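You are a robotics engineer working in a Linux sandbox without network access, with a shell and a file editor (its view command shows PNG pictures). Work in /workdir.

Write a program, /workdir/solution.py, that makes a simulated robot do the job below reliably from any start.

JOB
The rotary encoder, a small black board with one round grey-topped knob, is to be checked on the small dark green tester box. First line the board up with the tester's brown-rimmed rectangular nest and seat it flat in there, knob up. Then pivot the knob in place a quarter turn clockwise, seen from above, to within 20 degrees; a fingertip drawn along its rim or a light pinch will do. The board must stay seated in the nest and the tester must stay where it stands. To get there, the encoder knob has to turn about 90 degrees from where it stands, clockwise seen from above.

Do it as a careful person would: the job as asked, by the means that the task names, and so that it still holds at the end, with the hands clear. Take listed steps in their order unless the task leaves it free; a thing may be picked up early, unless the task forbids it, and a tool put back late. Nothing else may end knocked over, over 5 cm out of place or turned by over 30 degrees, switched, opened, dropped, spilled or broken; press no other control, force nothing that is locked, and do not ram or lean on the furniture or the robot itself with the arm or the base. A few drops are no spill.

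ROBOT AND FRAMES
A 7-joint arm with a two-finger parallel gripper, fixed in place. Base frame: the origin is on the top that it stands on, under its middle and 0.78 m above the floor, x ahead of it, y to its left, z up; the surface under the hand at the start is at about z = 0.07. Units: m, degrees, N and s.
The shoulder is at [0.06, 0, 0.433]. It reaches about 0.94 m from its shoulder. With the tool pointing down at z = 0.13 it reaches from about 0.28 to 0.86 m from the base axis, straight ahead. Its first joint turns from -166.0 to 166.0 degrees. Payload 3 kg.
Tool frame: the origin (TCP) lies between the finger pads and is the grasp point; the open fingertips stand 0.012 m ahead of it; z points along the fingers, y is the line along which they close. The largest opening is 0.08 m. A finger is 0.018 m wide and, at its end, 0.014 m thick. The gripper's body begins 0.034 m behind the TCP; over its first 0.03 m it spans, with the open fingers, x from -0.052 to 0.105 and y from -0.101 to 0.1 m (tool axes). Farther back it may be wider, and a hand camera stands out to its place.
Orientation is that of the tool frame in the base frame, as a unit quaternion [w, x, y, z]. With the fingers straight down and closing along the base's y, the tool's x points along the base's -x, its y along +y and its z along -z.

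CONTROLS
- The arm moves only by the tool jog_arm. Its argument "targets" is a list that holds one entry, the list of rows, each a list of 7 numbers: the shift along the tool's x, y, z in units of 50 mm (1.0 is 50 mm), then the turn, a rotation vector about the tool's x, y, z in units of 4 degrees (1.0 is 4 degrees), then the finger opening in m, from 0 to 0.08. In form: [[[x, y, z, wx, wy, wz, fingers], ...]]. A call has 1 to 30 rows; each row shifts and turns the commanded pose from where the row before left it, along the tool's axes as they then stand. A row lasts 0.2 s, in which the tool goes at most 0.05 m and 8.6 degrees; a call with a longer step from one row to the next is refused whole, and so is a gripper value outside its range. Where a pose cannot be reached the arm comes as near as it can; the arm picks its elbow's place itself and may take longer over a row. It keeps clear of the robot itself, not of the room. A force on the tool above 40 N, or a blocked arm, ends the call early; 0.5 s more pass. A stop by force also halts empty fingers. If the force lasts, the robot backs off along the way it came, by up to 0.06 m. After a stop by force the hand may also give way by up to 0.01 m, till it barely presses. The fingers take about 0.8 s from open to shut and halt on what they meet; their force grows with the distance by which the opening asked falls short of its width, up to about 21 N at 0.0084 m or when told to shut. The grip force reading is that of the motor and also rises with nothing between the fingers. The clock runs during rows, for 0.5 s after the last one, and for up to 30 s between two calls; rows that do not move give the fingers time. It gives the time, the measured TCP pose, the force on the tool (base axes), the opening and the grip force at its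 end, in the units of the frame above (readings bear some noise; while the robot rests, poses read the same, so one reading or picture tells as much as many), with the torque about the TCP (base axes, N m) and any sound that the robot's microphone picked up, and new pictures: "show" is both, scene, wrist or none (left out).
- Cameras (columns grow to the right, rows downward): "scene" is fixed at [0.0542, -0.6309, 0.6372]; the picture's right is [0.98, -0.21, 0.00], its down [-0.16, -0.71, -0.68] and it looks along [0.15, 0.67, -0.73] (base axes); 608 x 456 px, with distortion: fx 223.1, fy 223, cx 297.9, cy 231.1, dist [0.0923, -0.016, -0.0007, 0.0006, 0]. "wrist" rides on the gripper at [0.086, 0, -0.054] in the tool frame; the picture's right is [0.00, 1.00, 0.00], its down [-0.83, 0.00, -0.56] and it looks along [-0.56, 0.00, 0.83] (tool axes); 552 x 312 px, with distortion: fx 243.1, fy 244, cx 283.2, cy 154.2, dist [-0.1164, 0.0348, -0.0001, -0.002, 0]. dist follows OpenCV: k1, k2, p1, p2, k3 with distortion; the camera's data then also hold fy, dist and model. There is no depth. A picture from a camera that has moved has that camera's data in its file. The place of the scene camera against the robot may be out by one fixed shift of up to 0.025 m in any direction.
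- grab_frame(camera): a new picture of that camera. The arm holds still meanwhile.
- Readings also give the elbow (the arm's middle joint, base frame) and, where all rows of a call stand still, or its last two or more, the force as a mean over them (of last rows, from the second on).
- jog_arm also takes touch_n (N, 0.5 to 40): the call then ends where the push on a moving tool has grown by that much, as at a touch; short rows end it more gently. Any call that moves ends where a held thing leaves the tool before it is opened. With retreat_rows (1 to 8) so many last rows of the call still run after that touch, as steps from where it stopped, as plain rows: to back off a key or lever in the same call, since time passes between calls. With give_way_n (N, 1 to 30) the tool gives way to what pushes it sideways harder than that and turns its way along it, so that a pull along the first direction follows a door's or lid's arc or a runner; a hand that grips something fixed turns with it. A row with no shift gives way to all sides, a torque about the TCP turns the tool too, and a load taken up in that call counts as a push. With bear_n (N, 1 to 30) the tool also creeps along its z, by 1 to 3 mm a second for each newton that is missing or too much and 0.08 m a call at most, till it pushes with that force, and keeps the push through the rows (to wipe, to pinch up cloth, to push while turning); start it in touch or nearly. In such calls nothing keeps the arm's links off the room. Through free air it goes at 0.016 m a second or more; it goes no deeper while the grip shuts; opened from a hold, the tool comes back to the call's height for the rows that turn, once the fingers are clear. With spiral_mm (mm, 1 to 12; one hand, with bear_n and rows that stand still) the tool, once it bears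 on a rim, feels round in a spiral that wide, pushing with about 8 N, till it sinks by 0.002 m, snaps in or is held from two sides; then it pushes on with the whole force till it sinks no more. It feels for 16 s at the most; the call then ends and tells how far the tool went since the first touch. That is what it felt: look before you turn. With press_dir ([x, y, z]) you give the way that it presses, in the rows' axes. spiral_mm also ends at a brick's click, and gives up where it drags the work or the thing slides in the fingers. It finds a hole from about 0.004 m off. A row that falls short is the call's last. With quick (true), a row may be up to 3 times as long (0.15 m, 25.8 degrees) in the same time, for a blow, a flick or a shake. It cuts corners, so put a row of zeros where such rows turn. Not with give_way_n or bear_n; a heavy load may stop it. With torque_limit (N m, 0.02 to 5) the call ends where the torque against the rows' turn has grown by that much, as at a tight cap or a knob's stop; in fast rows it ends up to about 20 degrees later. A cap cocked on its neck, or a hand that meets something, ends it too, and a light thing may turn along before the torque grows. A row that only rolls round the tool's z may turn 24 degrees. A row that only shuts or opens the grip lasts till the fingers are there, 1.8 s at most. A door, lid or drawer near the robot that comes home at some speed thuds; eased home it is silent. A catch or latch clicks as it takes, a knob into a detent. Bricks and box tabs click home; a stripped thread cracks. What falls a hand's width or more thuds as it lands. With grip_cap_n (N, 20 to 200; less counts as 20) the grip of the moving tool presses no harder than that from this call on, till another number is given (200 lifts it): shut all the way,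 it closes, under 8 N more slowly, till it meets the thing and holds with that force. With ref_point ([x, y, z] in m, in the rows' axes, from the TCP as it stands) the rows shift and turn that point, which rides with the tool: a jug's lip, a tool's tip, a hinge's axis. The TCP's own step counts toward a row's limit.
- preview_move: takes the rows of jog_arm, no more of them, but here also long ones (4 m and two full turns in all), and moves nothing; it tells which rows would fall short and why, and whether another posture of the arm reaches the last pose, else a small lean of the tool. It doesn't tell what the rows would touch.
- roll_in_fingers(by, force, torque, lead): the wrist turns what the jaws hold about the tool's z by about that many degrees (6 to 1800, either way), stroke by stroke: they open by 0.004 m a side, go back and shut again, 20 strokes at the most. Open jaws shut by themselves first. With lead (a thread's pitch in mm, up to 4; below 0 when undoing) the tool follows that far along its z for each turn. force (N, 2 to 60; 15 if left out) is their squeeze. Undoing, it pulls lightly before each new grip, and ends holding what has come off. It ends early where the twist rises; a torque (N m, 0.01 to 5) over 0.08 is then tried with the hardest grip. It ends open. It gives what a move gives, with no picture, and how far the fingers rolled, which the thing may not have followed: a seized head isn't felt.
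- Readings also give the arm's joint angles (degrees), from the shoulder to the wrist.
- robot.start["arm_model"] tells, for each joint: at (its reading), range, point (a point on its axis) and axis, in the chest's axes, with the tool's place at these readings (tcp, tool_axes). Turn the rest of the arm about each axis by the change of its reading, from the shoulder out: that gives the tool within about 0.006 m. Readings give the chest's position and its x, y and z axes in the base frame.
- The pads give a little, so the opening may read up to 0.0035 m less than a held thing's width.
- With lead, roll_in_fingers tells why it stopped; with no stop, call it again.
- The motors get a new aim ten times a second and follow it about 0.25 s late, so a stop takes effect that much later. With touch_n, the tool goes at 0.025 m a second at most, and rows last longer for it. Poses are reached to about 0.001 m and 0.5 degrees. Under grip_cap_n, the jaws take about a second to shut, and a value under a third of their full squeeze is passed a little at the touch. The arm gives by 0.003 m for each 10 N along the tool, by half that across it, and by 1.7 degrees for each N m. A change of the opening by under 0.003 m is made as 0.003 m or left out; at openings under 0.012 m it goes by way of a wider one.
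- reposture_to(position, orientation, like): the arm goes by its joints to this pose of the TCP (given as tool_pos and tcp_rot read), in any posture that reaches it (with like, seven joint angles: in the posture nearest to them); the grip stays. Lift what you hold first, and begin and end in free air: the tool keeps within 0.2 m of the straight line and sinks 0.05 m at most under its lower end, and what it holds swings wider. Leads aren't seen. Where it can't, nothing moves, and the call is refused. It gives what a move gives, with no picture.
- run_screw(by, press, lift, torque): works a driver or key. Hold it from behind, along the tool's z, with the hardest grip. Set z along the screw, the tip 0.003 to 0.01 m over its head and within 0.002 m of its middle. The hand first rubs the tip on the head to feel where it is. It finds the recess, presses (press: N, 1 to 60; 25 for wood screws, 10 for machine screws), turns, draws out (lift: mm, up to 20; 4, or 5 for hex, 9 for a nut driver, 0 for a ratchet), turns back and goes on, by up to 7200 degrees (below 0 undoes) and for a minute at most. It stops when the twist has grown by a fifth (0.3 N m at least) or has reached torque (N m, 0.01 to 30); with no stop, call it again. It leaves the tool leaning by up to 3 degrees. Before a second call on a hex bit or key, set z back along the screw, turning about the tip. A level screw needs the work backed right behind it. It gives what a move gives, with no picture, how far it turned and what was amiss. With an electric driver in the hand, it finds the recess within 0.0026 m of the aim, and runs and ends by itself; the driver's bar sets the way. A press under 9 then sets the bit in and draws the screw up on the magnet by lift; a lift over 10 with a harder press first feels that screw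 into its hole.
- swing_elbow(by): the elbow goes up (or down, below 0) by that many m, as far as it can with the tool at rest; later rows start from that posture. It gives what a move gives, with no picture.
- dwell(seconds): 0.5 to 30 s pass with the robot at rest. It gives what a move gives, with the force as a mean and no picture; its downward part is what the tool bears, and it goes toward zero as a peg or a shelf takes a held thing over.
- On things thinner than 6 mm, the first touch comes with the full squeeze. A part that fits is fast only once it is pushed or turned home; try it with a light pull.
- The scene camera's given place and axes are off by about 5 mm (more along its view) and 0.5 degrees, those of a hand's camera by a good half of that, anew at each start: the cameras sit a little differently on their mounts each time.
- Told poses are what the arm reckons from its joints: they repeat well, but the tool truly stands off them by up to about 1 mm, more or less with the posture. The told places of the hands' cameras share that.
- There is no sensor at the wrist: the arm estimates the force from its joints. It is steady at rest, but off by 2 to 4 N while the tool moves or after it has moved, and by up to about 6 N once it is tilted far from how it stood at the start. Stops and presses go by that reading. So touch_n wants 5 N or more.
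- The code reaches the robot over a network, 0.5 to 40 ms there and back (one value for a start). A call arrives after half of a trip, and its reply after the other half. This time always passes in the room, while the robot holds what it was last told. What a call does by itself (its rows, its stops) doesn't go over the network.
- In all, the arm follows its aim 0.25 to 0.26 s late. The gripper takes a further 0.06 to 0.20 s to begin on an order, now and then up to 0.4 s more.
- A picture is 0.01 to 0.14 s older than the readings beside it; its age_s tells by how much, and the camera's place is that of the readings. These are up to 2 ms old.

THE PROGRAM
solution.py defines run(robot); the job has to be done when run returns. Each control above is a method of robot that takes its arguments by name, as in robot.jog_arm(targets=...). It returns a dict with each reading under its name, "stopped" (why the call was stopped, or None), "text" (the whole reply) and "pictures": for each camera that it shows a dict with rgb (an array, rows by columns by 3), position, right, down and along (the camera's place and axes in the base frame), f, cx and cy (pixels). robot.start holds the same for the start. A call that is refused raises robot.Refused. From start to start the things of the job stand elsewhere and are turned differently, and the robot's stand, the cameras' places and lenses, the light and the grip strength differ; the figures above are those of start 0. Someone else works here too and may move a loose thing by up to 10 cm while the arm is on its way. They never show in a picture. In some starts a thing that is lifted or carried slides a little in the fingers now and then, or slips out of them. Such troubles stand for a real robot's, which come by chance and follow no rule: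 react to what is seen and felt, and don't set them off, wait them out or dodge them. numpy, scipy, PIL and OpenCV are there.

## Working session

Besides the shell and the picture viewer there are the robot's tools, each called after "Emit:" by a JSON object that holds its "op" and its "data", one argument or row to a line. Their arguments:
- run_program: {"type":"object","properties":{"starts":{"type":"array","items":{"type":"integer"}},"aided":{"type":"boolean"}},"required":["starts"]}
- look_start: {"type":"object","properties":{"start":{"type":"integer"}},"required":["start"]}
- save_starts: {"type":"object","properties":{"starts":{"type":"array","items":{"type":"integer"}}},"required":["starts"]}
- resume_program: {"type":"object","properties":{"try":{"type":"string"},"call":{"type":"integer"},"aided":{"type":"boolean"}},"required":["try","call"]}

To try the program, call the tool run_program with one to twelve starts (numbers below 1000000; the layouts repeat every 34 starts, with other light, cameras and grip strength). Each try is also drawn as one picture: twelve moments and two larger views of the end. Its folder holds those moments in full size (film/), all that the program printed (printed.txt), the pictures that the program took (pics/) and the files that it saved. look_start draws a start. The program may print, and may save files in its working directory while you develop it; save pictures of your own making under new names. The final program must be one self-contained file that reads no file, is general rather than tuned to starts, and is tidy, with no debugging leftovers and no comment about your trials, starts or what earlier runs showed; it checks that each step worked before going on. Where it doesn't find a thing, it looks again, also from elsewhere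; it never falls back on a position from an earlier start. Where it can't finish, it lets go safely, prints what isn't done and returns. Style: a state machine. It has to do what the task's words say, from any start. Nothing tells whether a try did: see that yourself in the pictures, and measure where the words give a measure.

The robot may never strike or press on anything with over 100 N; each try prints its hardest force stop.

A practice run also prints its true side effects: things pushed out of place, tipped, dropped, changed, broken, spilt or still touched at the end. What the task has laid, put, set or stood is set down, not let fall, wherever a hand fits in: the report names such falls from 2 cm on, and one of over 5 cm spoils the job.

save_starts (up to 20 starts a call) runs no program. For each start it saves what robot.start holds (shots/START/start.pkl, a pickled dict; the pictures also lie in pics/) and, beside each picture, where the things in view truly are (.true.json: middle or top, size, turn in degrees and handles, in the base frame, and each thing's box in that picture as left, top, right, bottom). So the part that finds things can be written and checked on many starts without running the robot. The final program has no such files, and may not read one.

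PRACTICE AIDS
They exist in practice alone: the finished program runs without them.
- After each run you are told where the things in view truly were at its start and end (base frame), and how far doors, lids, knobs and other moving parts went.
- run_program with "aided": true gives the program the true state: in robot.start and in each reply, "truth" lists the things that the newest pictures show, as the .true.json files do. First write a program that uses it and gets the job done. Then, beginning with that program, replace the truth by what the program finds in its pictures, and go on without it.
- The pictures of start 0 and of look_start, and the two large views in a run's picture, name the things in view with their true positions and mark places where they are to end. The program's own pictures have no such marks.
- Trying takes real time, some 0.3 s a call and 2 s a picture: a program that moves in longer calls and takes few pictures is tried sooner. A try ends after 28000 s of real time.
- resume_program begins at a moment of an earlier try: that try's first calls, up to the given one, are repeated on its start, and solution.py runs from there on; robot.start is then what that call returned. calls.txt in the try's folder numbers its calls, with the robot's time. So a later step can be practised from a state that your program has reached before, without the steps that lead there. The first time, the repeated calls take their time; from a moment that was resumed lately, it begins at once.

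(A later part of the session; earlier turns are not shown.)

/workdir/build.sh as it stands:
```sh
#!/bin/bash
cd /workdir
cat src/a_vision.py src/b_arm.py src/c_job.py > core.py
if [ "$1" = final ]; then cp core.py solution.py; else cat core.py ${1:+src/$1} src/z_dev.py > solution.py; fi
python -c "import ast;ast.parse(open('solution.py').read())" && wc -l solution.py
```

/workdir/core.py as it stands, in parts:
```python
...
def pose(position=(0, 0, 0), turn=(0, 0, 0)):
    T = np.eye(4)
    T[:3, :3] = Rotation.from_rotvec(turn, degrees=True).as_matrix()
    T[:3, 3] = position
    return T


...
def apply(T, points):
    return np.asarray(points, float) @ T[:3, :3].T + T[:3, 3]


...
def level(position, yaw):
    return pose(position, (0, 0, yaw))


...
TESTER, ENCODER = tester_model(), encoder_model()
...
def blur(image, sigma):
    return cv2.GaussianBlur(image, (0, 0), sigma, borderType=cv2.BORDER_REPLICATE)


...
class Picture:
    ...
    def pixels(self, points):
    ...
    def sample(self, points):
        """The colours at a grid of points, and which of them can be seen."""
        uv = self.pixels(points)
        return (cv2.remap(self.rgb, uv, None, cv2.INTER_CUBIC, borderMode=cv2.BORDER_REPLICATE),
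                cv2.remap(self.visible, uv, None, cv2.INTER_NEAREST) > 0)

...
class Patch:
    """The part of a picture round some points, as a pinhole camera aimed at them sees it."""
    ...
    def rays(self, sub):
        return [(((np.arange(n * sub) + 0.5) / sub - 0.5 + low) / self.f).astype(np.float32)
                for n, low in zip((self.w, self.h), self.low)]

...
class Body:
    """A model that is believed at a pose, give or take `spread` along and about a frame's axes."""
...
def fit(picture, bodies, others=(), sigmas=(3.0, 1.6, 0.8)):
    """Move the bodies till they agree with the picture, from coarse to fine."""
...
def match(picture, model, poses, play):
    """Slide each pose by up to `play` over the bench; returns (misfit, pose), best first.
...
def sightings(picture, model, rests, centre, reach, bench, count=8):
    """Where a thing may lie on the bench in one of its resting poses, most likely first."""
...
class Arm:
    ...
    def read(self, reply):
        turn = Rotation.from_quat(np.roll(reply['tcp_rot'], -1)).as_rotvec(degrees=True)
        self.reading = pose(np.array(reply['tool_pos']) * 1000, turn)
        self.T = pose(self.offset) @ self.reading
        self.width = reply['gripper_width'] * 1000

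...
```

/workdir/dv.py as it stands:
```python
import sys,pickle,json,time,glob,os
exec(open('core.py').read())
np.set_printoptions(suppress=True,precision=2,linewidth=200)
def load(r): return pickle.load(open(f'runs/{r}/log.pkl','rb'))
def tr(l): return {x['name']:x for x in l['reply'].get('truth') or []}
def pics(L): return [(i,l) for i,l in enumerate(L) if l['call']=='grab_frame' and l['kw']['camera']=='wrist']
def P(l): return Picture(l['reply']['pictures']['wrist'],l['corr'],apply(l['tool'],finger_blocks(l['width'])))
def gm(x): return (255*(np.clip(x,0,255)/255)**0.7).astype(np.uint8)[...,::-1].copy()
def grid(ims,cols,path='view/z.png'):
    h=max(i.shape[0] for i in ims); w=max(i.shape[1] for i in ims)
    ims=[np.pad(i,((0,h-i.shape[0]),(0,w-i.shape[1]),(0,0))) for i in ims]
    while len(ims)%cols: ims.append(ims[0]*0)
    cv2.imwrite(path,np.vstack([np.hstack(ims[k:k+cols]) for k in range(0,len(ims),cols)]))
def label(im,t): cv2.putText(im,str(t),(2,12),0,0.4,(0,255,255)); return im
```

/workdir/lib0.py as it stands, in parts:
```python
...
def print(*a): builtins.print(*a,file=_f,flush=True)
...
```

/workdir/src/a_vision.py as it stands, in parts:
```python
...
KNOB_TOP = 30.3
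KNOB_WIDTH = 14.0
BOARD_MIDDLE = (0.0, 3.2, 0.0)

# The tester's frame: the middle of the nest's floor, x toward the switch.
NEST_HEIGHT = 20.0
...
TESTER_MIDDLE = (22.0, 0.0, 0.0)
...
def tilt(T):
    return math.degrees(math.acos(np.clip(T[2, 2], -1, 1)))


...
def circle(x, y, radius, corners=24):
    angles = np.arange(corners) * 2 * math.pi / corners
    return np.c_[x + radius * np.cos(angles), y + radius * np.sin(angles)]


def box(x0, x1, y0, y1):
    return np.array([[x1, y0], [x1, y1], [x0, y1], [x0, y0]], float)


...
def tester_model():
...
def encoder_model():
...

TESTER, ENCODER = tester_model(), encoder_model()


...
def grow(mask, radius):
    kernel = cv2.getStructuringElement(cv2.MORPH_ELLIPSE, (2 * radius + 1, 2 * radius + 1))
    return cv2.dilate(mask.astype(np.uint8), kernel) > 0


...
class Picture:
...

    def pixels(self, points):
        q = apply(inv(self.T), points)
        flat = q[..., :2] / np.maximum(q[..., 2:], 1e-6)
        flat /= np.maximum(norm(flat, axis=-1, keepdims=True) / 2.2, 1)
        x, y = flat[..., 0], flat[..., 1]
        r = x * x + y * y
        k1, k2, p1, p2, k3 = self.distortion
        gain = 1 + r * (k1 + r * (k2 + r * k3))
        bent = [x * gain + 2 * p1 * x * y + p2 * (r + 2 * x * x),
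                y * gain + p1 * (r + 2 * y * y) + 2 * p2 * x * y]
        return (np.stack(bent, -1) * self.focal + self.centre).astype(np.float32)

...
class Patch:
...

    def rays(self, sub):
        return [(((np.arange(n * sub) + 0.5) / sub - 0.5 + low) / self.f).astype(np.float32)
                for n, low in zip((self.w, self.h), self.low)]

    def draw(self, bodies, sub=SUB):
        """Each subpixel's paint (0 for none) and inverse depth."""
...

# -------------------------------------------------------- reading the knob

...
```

View /workdir/view/z.png

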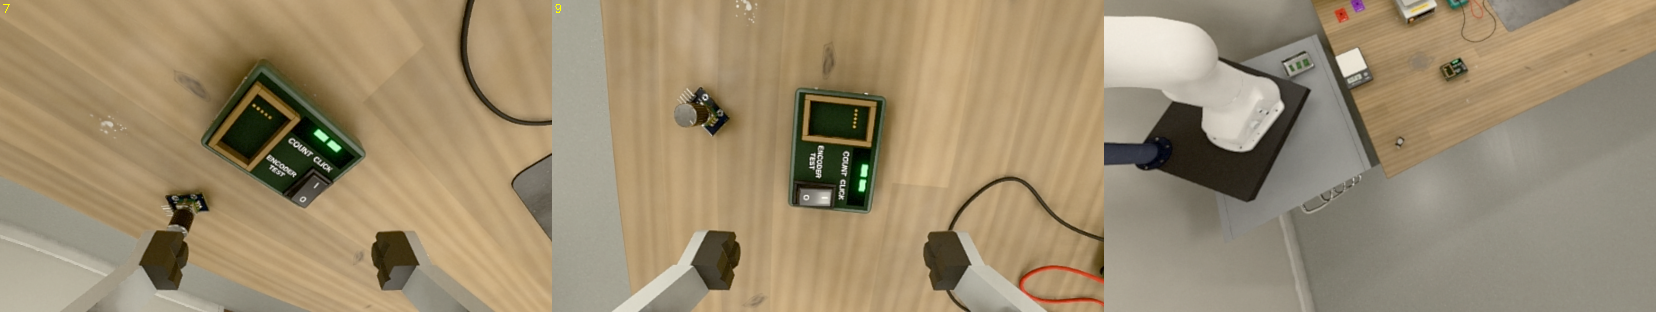

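```bash
cd /workdir && cat > d10.py <<'E'
exec(open('dv.py').read())
rng=np.random.default_rng(0); res=[]; t0=time.time()
for r in sorted(glob.glob('runs/009_*')+glob.glob('runs/010_*')):
  L=load(r[5:]); nest=L[-1]['nest'] if '010' in r else [l for l in L if l['state']=='grasp'][0]['nest']; out=[]
  c=[(i,l) for i,l in pics(L) if l['state']=='calibrate']
  for i,l in c[:2]+c[-2:]:
    pic=P(l); T=pose(rng.uniform(-1,1,3)*(9,9,6))@nest@pose(turn=(0,0,rng.uniform(-4,4)))
    T=match(pic,TESTER,[T],20)[0][1]
    b=Body(TESTER,T,(10,10,10,1,1,5)); fit(pic,[b]); out.append(round(b.likeness,2))
  i,l=[(i,l) for i,l in pics(L) if l['state']=='find_tester'][1]; pic=P(l)
  f=sightings(pic,TESTER,[pose((0,0,20))],nest[:3,3],170,70,4)[0]
  m,T=match(pic,TESTER,[f[0][1]],20)[0]; b=Body(TESTER,T,(5,5,3,1,1,8),level(T[:3,3],0)); fit(pic,[b])
  res.append(out+[round(b.likeness,2)]); 
  if min(res[-1])<0.9: print(r,res[-1],round(f[0][0],2),round(m,2))
print(np.min(res,0),time.time()-t0)
E
python d10.py
```

```text
runs/009_start20 [0.91, 0.93, 0.92, 0.93, 0.89] 0.2 0.18
[0.91 0.93 0.92 0.91 0.89] 70.8053081035614
```

```bash
cd /workdir && cat > d11.py <<'E'
exec(open('dv.py').read())
ims=[]
for r in sys.argv[1:]:
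  L=load(r); c=[(i,l) for i,l in pics(L) if l['state']=='carry']
  for i,l in c:
    pic=P(l); u=pic.pixels(apply(l['nest'],[[8,0,10]]))[0]
    ims.append(label(cv2.resize(gm(cv2.getRectSubPix(pic.rgb,(130,120),tuple(map(float,u)))),None,fx=1.6,fy=1.6,interpolation=cv2.INTER_CUBIC),f"{r[4:]} {tr(l).get('rotary encoder',{}).get('tilt')}"))
grid(ims,8)
E
python d11.py 010_start{27,34,37,31,35,36,38,28}
```

```text
(no output)
```

View /workdir/view/z.png

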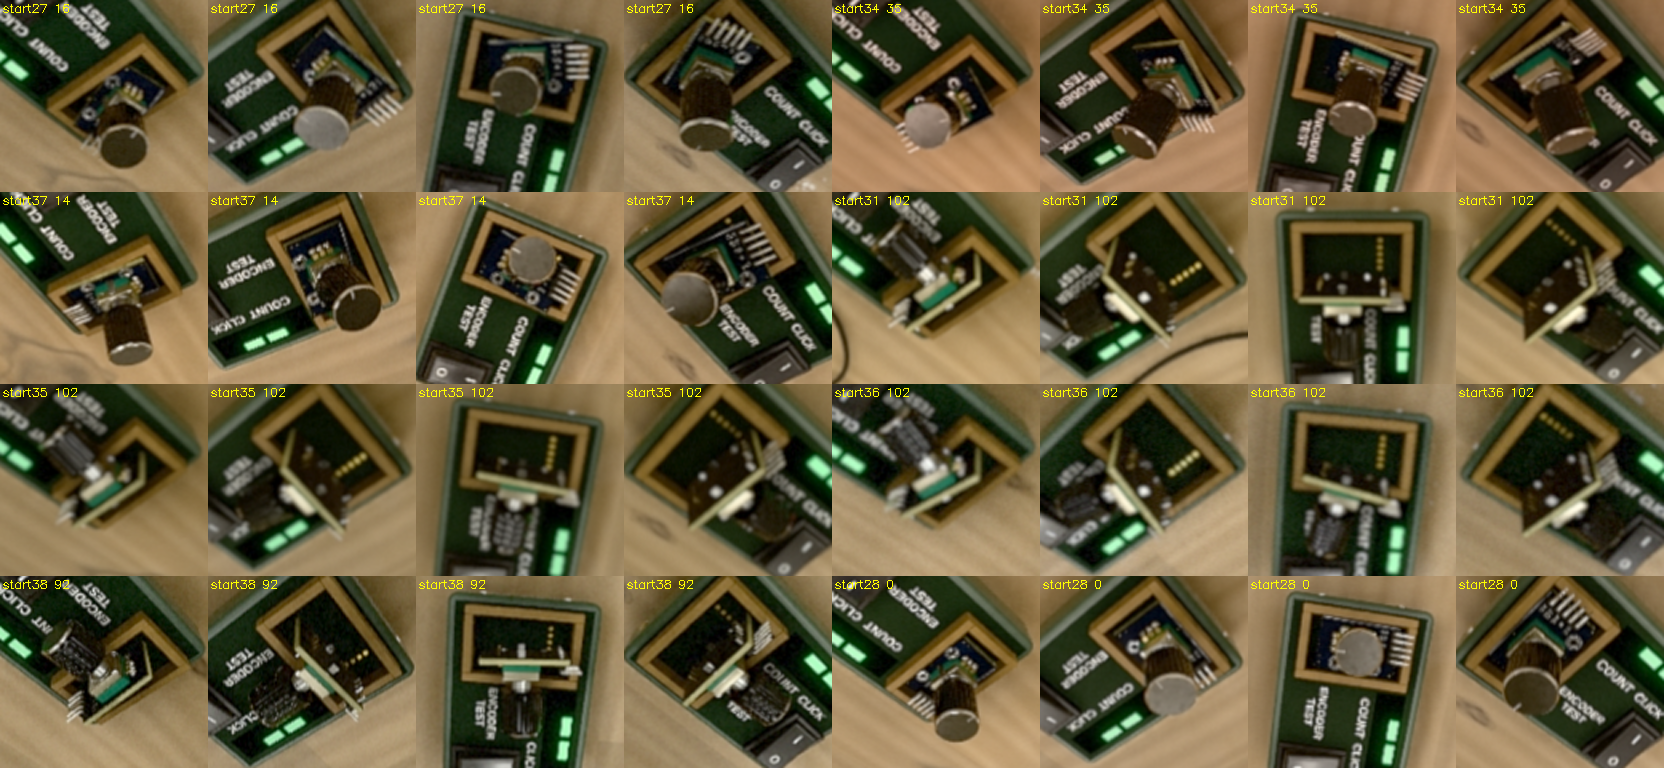

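```bash
cd /workdir && cat > d12.py <<'E'
exec(open('dv.py').read())
def views(r):
    L=load(r); c=[l for i,l in pics(L) if l['state']=='carry'][::-1]; refs=[l for i,l in pics(L) if l['state']=='calibrate'][-4:]
    corr=c[0]['corr']; nest=c[0]['nest']
    return [(P(l),P({**q,'corr':corr})) for l,q in zip(c,refs)],nest,c
def novelty(patch,reference,height):
    x,y=np.meshgrid(*patch.rays(1)); rays=np.stack([x,y,np.ones_like(x)],-1)@patch.T[:3,:3].T
    before,known=reference.sample(patch.T[:3,3]+rays*((height-patch.T[2,3])/rays[...,2:]))
    now,before=(np.sqrt(np.maximum(blur(im,0.7),0)+8) for im in (patch.rgb,before))
    now*=np.median(before/now,(0,1))
    shade=np.clip((now*before).sum(-1)/(before**2).sum(-1),0.8,1.02)[...,None]
    edges=norm(cv2.morphologyEx(before,cv2.MORPH_GRADIENT,np.ones((3,3))),axis=-1)
    change=norm(now-shade*before,axis=-1)
    return np.clip((change-0.7-0.15*edges)/(0.5+0.3*edges),-1,1)*(known&patch.valid)
if __name__=='__main__':
  ims=[]
  for r in sys.argv[1:]:
    V,nest,c=views(r)
    for pic,ref in V:
        patch=Patch(pic,apply(nest,TESTER.points),25); e=novelty(patch,ref,nest[2,3])
        ims.append(label(cv2.cvtColor(((e+1)*127).astype(np.uint8),cv2.COLOR_GRAY2BGR),r[4:]))
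  grid(ims,8)
E
python d12.py 010_start{27,34,37,31,35,36,38,28}
```

```text
(no output)
```

View /workdir/view/z.png

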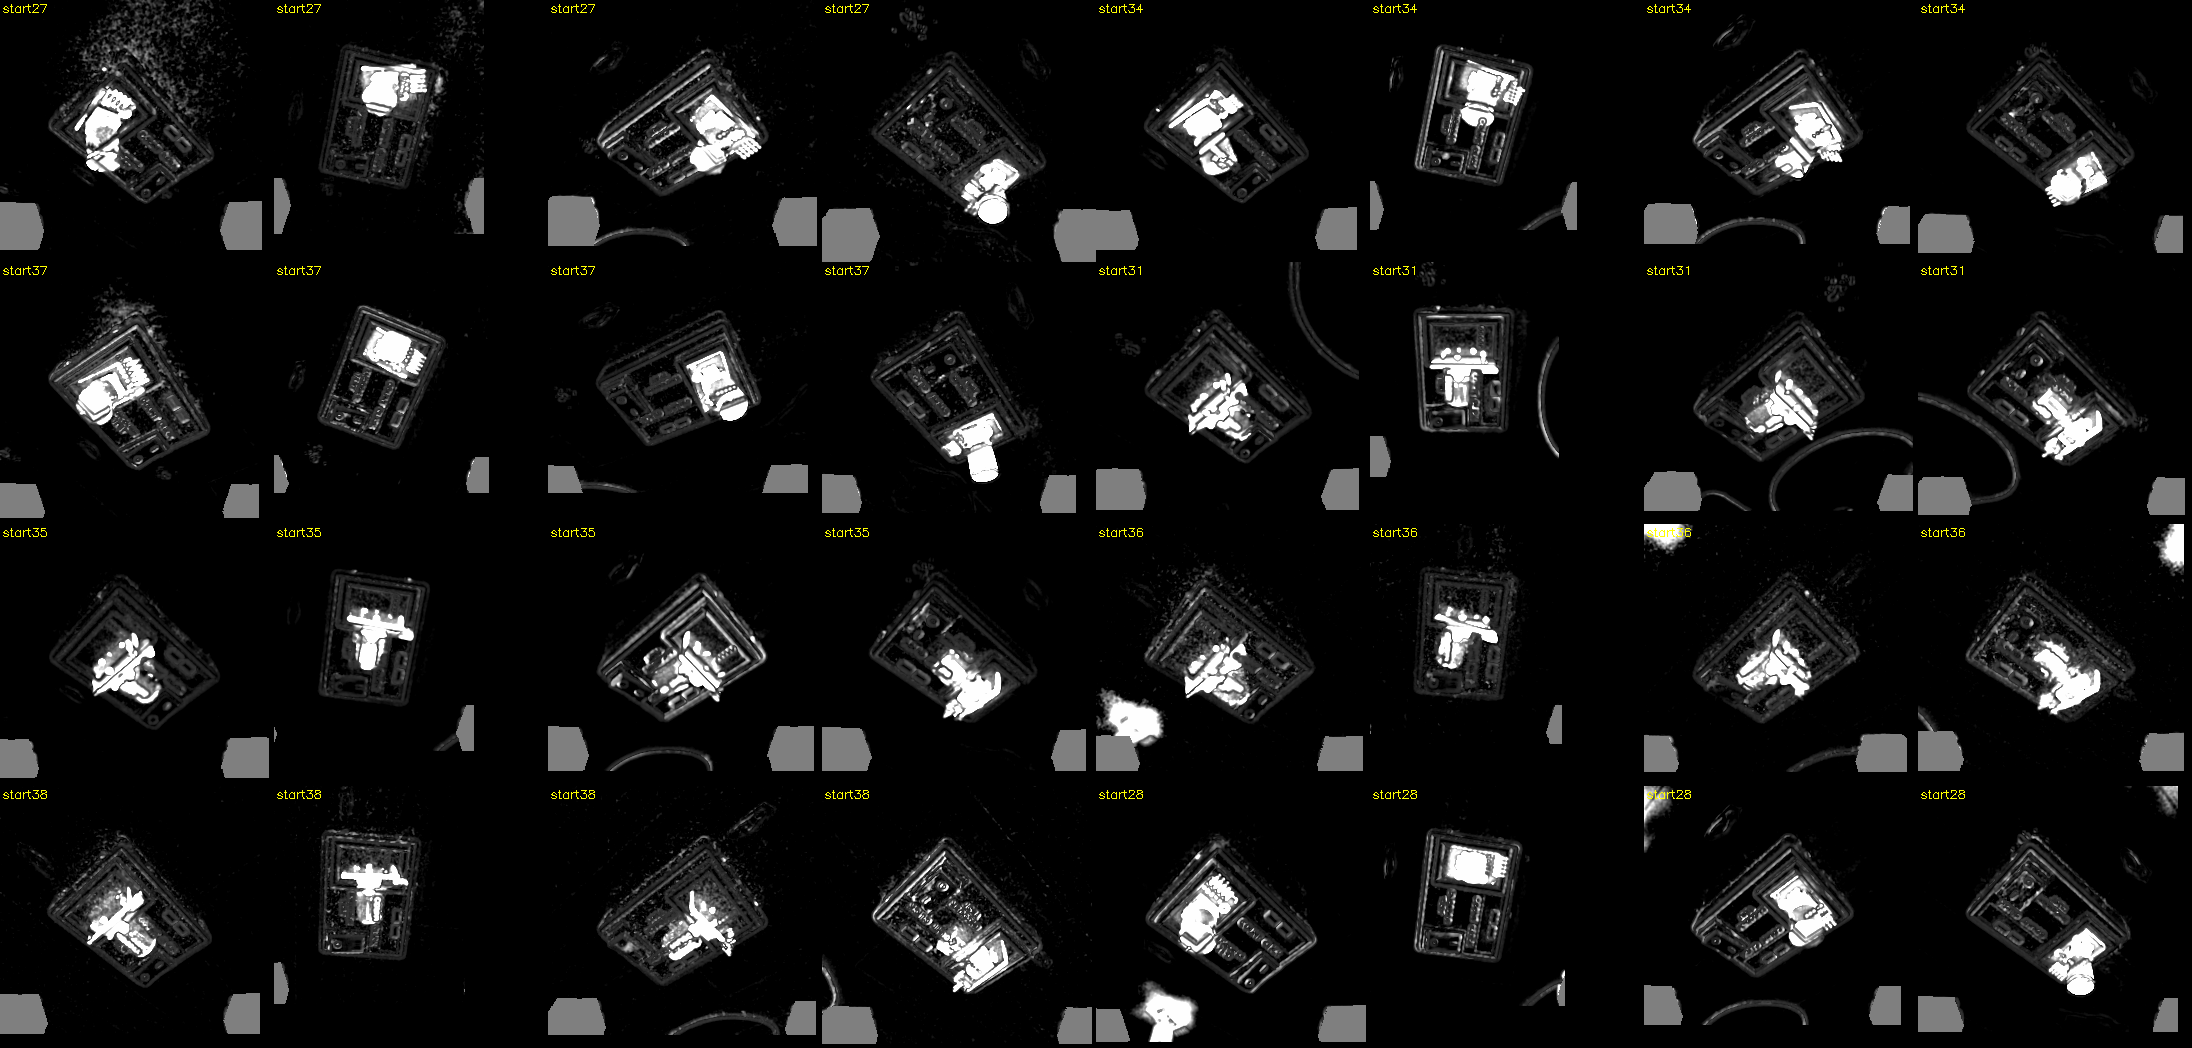

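```bash
cd /workdir && python - <<'E'
p='src/a_vision.py'; s=open(p).read()
s=s.replace('''TESTER, ENCODER = tester_model(), encoder_model()
''','''def solid(outline, *heights):
    return np.array([[*corner, z] for z in heights for corner in outline])


TESTER, ENCODER = tester_model(), encoder_model()
ENCODER_SOLIDS = (solid(box(-9.6, 9.6, -13.7, 15.7), 1.7, 3.4), solid(box(-7.5, 3.4, 12.5, 20.2), 5.8, 6.8),
                  solid(box(-6.3, 6.3, -6, 6), 3.4, 8.9), solid(circle(0, 0, 4, 6), 8.9, 14.4),
                  solid(circle(0, 0, 7.2, 12), 14.4, KNOB_TOP))
''')
s=s.replace('''    def rays(self, sub):''','''    def pixels(self, points):
        q = apply(inv(self.T), points)
        return q[..., :2] / np.maximum(q[..., 2:], 10.0) * self.f - self.low

    def rays(self, sub):''')
s=s.replace('''# -------------------------------------------------------- reading the knob''','''def novelty(patch, reference, height):
    """For each pixel, from -1 to 1, whether a thing has come that an older picture from there lacks."""
    x, y = np.meshgrid(*patch.rays(1))
    rays = np.stack([x, y, np.ones_like(x)], -1) @ patch.T[:3, :3].T
    older, known = reference.sample(patch.T[:3, 3] + rays * (height - patch.T[2, 3]) / rays[..., 2:])
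    now, before = (np.sqrt(np.maximum(blur(rgb, 0.7), 0) + 8) for rgb in (patch.rgb, older))
    now *= np.median(before / now, (0, 1))
    shade = np.clip((now * before).sum(-1) / (before ** 2).sum(-1), 0.8, 1.02)[..., None]
    edges = norm(cv2.morphologyEx(before, cv2.MORPH_GRADIENT, np.ones((3, 3))), axis=-1)
    evidence = np.clip((norm(now - shade * before, axis=-1) - 0.6 - 0.15 * edges) / (0.5 + 0.3 * edges), -1, 1)
    ground = np.median(now, (0, 1))
    bare = (norm(now - ground, axis=-1) < 0.2 * norm(ground)) & (evidence > 0)
    return (evidence * (known & patch.valid & ~bare)).astype(np.float32)


def covered(views, T):
    """The evidence inside the outline of the encoder at a pose, in square mm a view."""
    ends = np.cumsum([len(part) for part in ENCODER_SOLIDS])
    corners, total = apply(T, np.vstack(ENCODER_SOLIDS)), 0.0
    for patch, evidence in views:
        mask = np.zeros(evidence.shape, np.uint8)
        for part in np.split(np.rint(patch.pixels(corners) * 16).astype(np.int32), ends[:-1]):
            cv2.fillConvexPoly(mask, cv2.convexHull(part), 1, cv2.LINE_8, 4)
        total += evidence[mask.view(bool)].sum() / patch.scale ** 2
    return total / len(views)


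def fallen_pose(views, centre):
    """The encoder's pose, however it lies, whose outline covers most of what is new in the views."""
    spans = np.arange(-90, 91, 3.0), np.arange(-90, 91, 3.0), np.arange(-14, 27, 3.0)
    places = centre + np.stack(np.meshgrid(*spans), -1).reshape(len(spans[0]), -1, 3)
    votes = sum(cv2.remap(blur(evidence, 6 * patch.scale), patch.pixels(places).astype(np.float32), None,
                          cv2.INTER_LINEAR, borderValue=-1) for patch, evidence in views)
    place = places.reshape(-1, 3)[votes.argmax()]
    chance, centred = np.random.default_rng(0), inv(pose(ENCODER_MIDDLE))

    def rated(T):
        return covered(views, T @ centred), T

    tries = [rated(pose(place, turn)) for turn in Rotation.random(1200, chance).as_rotvec(degrees=True)]
    for count, rounds, step in ((80, 50, 2.5), (30, 100, 1.3), (10, 150, 0.6), (3, 200, 0.3)):
        tries = sorted(tries, key=lambda entry: -entry[0])[:count]
        for _ in range(rounds):
            nudges = chance.normal(0, step, (count, 6)) * (chance.random((count, 6)) < 0.6)
            tries = [max(entry, rated(entry[1] @ pose(nudge[:3], 4 * nudge[3:])), key=lambda entry: entry[0])
                     for entry, nudge in zip(tries, nudges)]
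    score, T = max(tries, key=lambda entry: entry[0])
    return T @ centred, score


# -------------------------------------------------------- reading the knob''')
s=s.replace("BOARD_MIDDLE = (0.0, 3.2, 0.0)\n","BOARD_MIDDLE = (0.0, 3.2, 0.0)\nENCODER_MIDDLE = (0.0, 1.0, 12.0)\n")
open(p,'w').write(s)
E
./build.sh final; cat > d13.py <<'E'
exec(open('dv.py').read())
def views(r):
    L=load(r); c=[l for i,l in pics(L) if l['state']=='carry'][::-1]; refs=[l for i,l in pics(L) if l['state']=='calibrate'][-4:]
    corr=c[0]['corr']; nest=c[0]['nest']
    return [(P(l),P({**q,'corr':corr})) for l,q in zip(c,refs)],nest,c
ims=[]
for r in sys.argv[1:]:
    V,nest,c=views(r); t0=time.time(); vs=[]
    for pic,ref in V:
        patch=Patch(pic,apply(nest,TESTER.points),45); vs.append((patch,novelty(patch,ref,nest[2,3])))
    T,sc=fallen_pose(vs,apply(nest,TESTER_MIDDLE)); t={}
    for l in c: t.update(tr(l))
    off=nest[:3,3]-np.array(t['encoder nest']['top'])*1000
    print(r,'score',round(sc),'knob err',apply(T,(0,0,22.6))-off-np.array(t['encoder knob']['centre'])*1000,'mid err',apply(T,(0,3.2,7))-off-np.array(t['rotary encoder']['centre'])*1000,'tilt',round(tilt(T)),t['rotary encoder']['tilt'],round(time.time()-t0))
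    for patch,e in vs[:2]:
        lab,_=patch.draw([(ENCODER,T)],2); im=cv2.resize(gm(patch.rgb),None,fx=2,fy=2,interpolation=cv2.INTER_CUBIC)
        m=lab>0; im[m!=grow(m,1)]=(0,0,255); u=patch.pixels(apply(T,ENCODER_MIDDLE))*2
        ims.append(label(cv2.getRectSubPix(im,(170,170),tuple(map(float,u))),r[4:]))
grid(ims,8)
E
python d13.py 010_start{27,34,37,31,35,36,38,28,29,30,32,33}
```

```text
1017 solution.py
010_start27 score 490 knob err [ 0.67  0.68 -0.95] mid err [-0.03  0.71 -0.24] tilt 17 16 3
010_start34 score 447 knob err [-0.16 -0.64 -0.48] mid err [ 0.08 -0.61 -0.31] tilt 34 35 3
010_start37 score 536 knob err [ 0.45 -0.68 -0.16] mid err [-0.65 -0.56 -0.28] tilt 13 14 3
010_start31 score 353 knob err [0.16 0.07 0.31] mid err [-0.04  0.28  0.76] tilt 103 102 3
010_start35 score 361 knob err [-0.61 -0.15  0.83] mid err [-0.16 -0.55  1.23] tilt 102 102 3
010_start36 score 370 knob err [-0.65 -0.19 -0.61] mid err [ 0.15 -0.43 -0.67] tilt 102 102 3
010_start38 score 325 knob err [-0.41  0.12  0.74] mid err [-0.14 -0.29  0.33] tilt 93 92 3
010_start28 score 427 knob err [ 0.51 -0.01 -0.47] mid err [-0.27  0.11 -0.1 ] tilt 1 0 3
010_start29 score 491 knob err [ 0.15 -0.89 -0.31] mid err [ 0.1  -0.23  0.11] tilt 2 0 3
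010_start30 score 133 knob err [ 3.84  0.47 -2.46] mid err [ 1.13  1.37 -2.38] tilt 11 0 3
010_start32 score 513 knob err [0.26 0.59 0.08] mid err [-0.71  0.22  0.51] tilt 1 0 3
010_start33 score 519 knob err [ 0.79 -0.25  0.31] mid err [0.64 0.18 0.68] tilt 1 0 3
```

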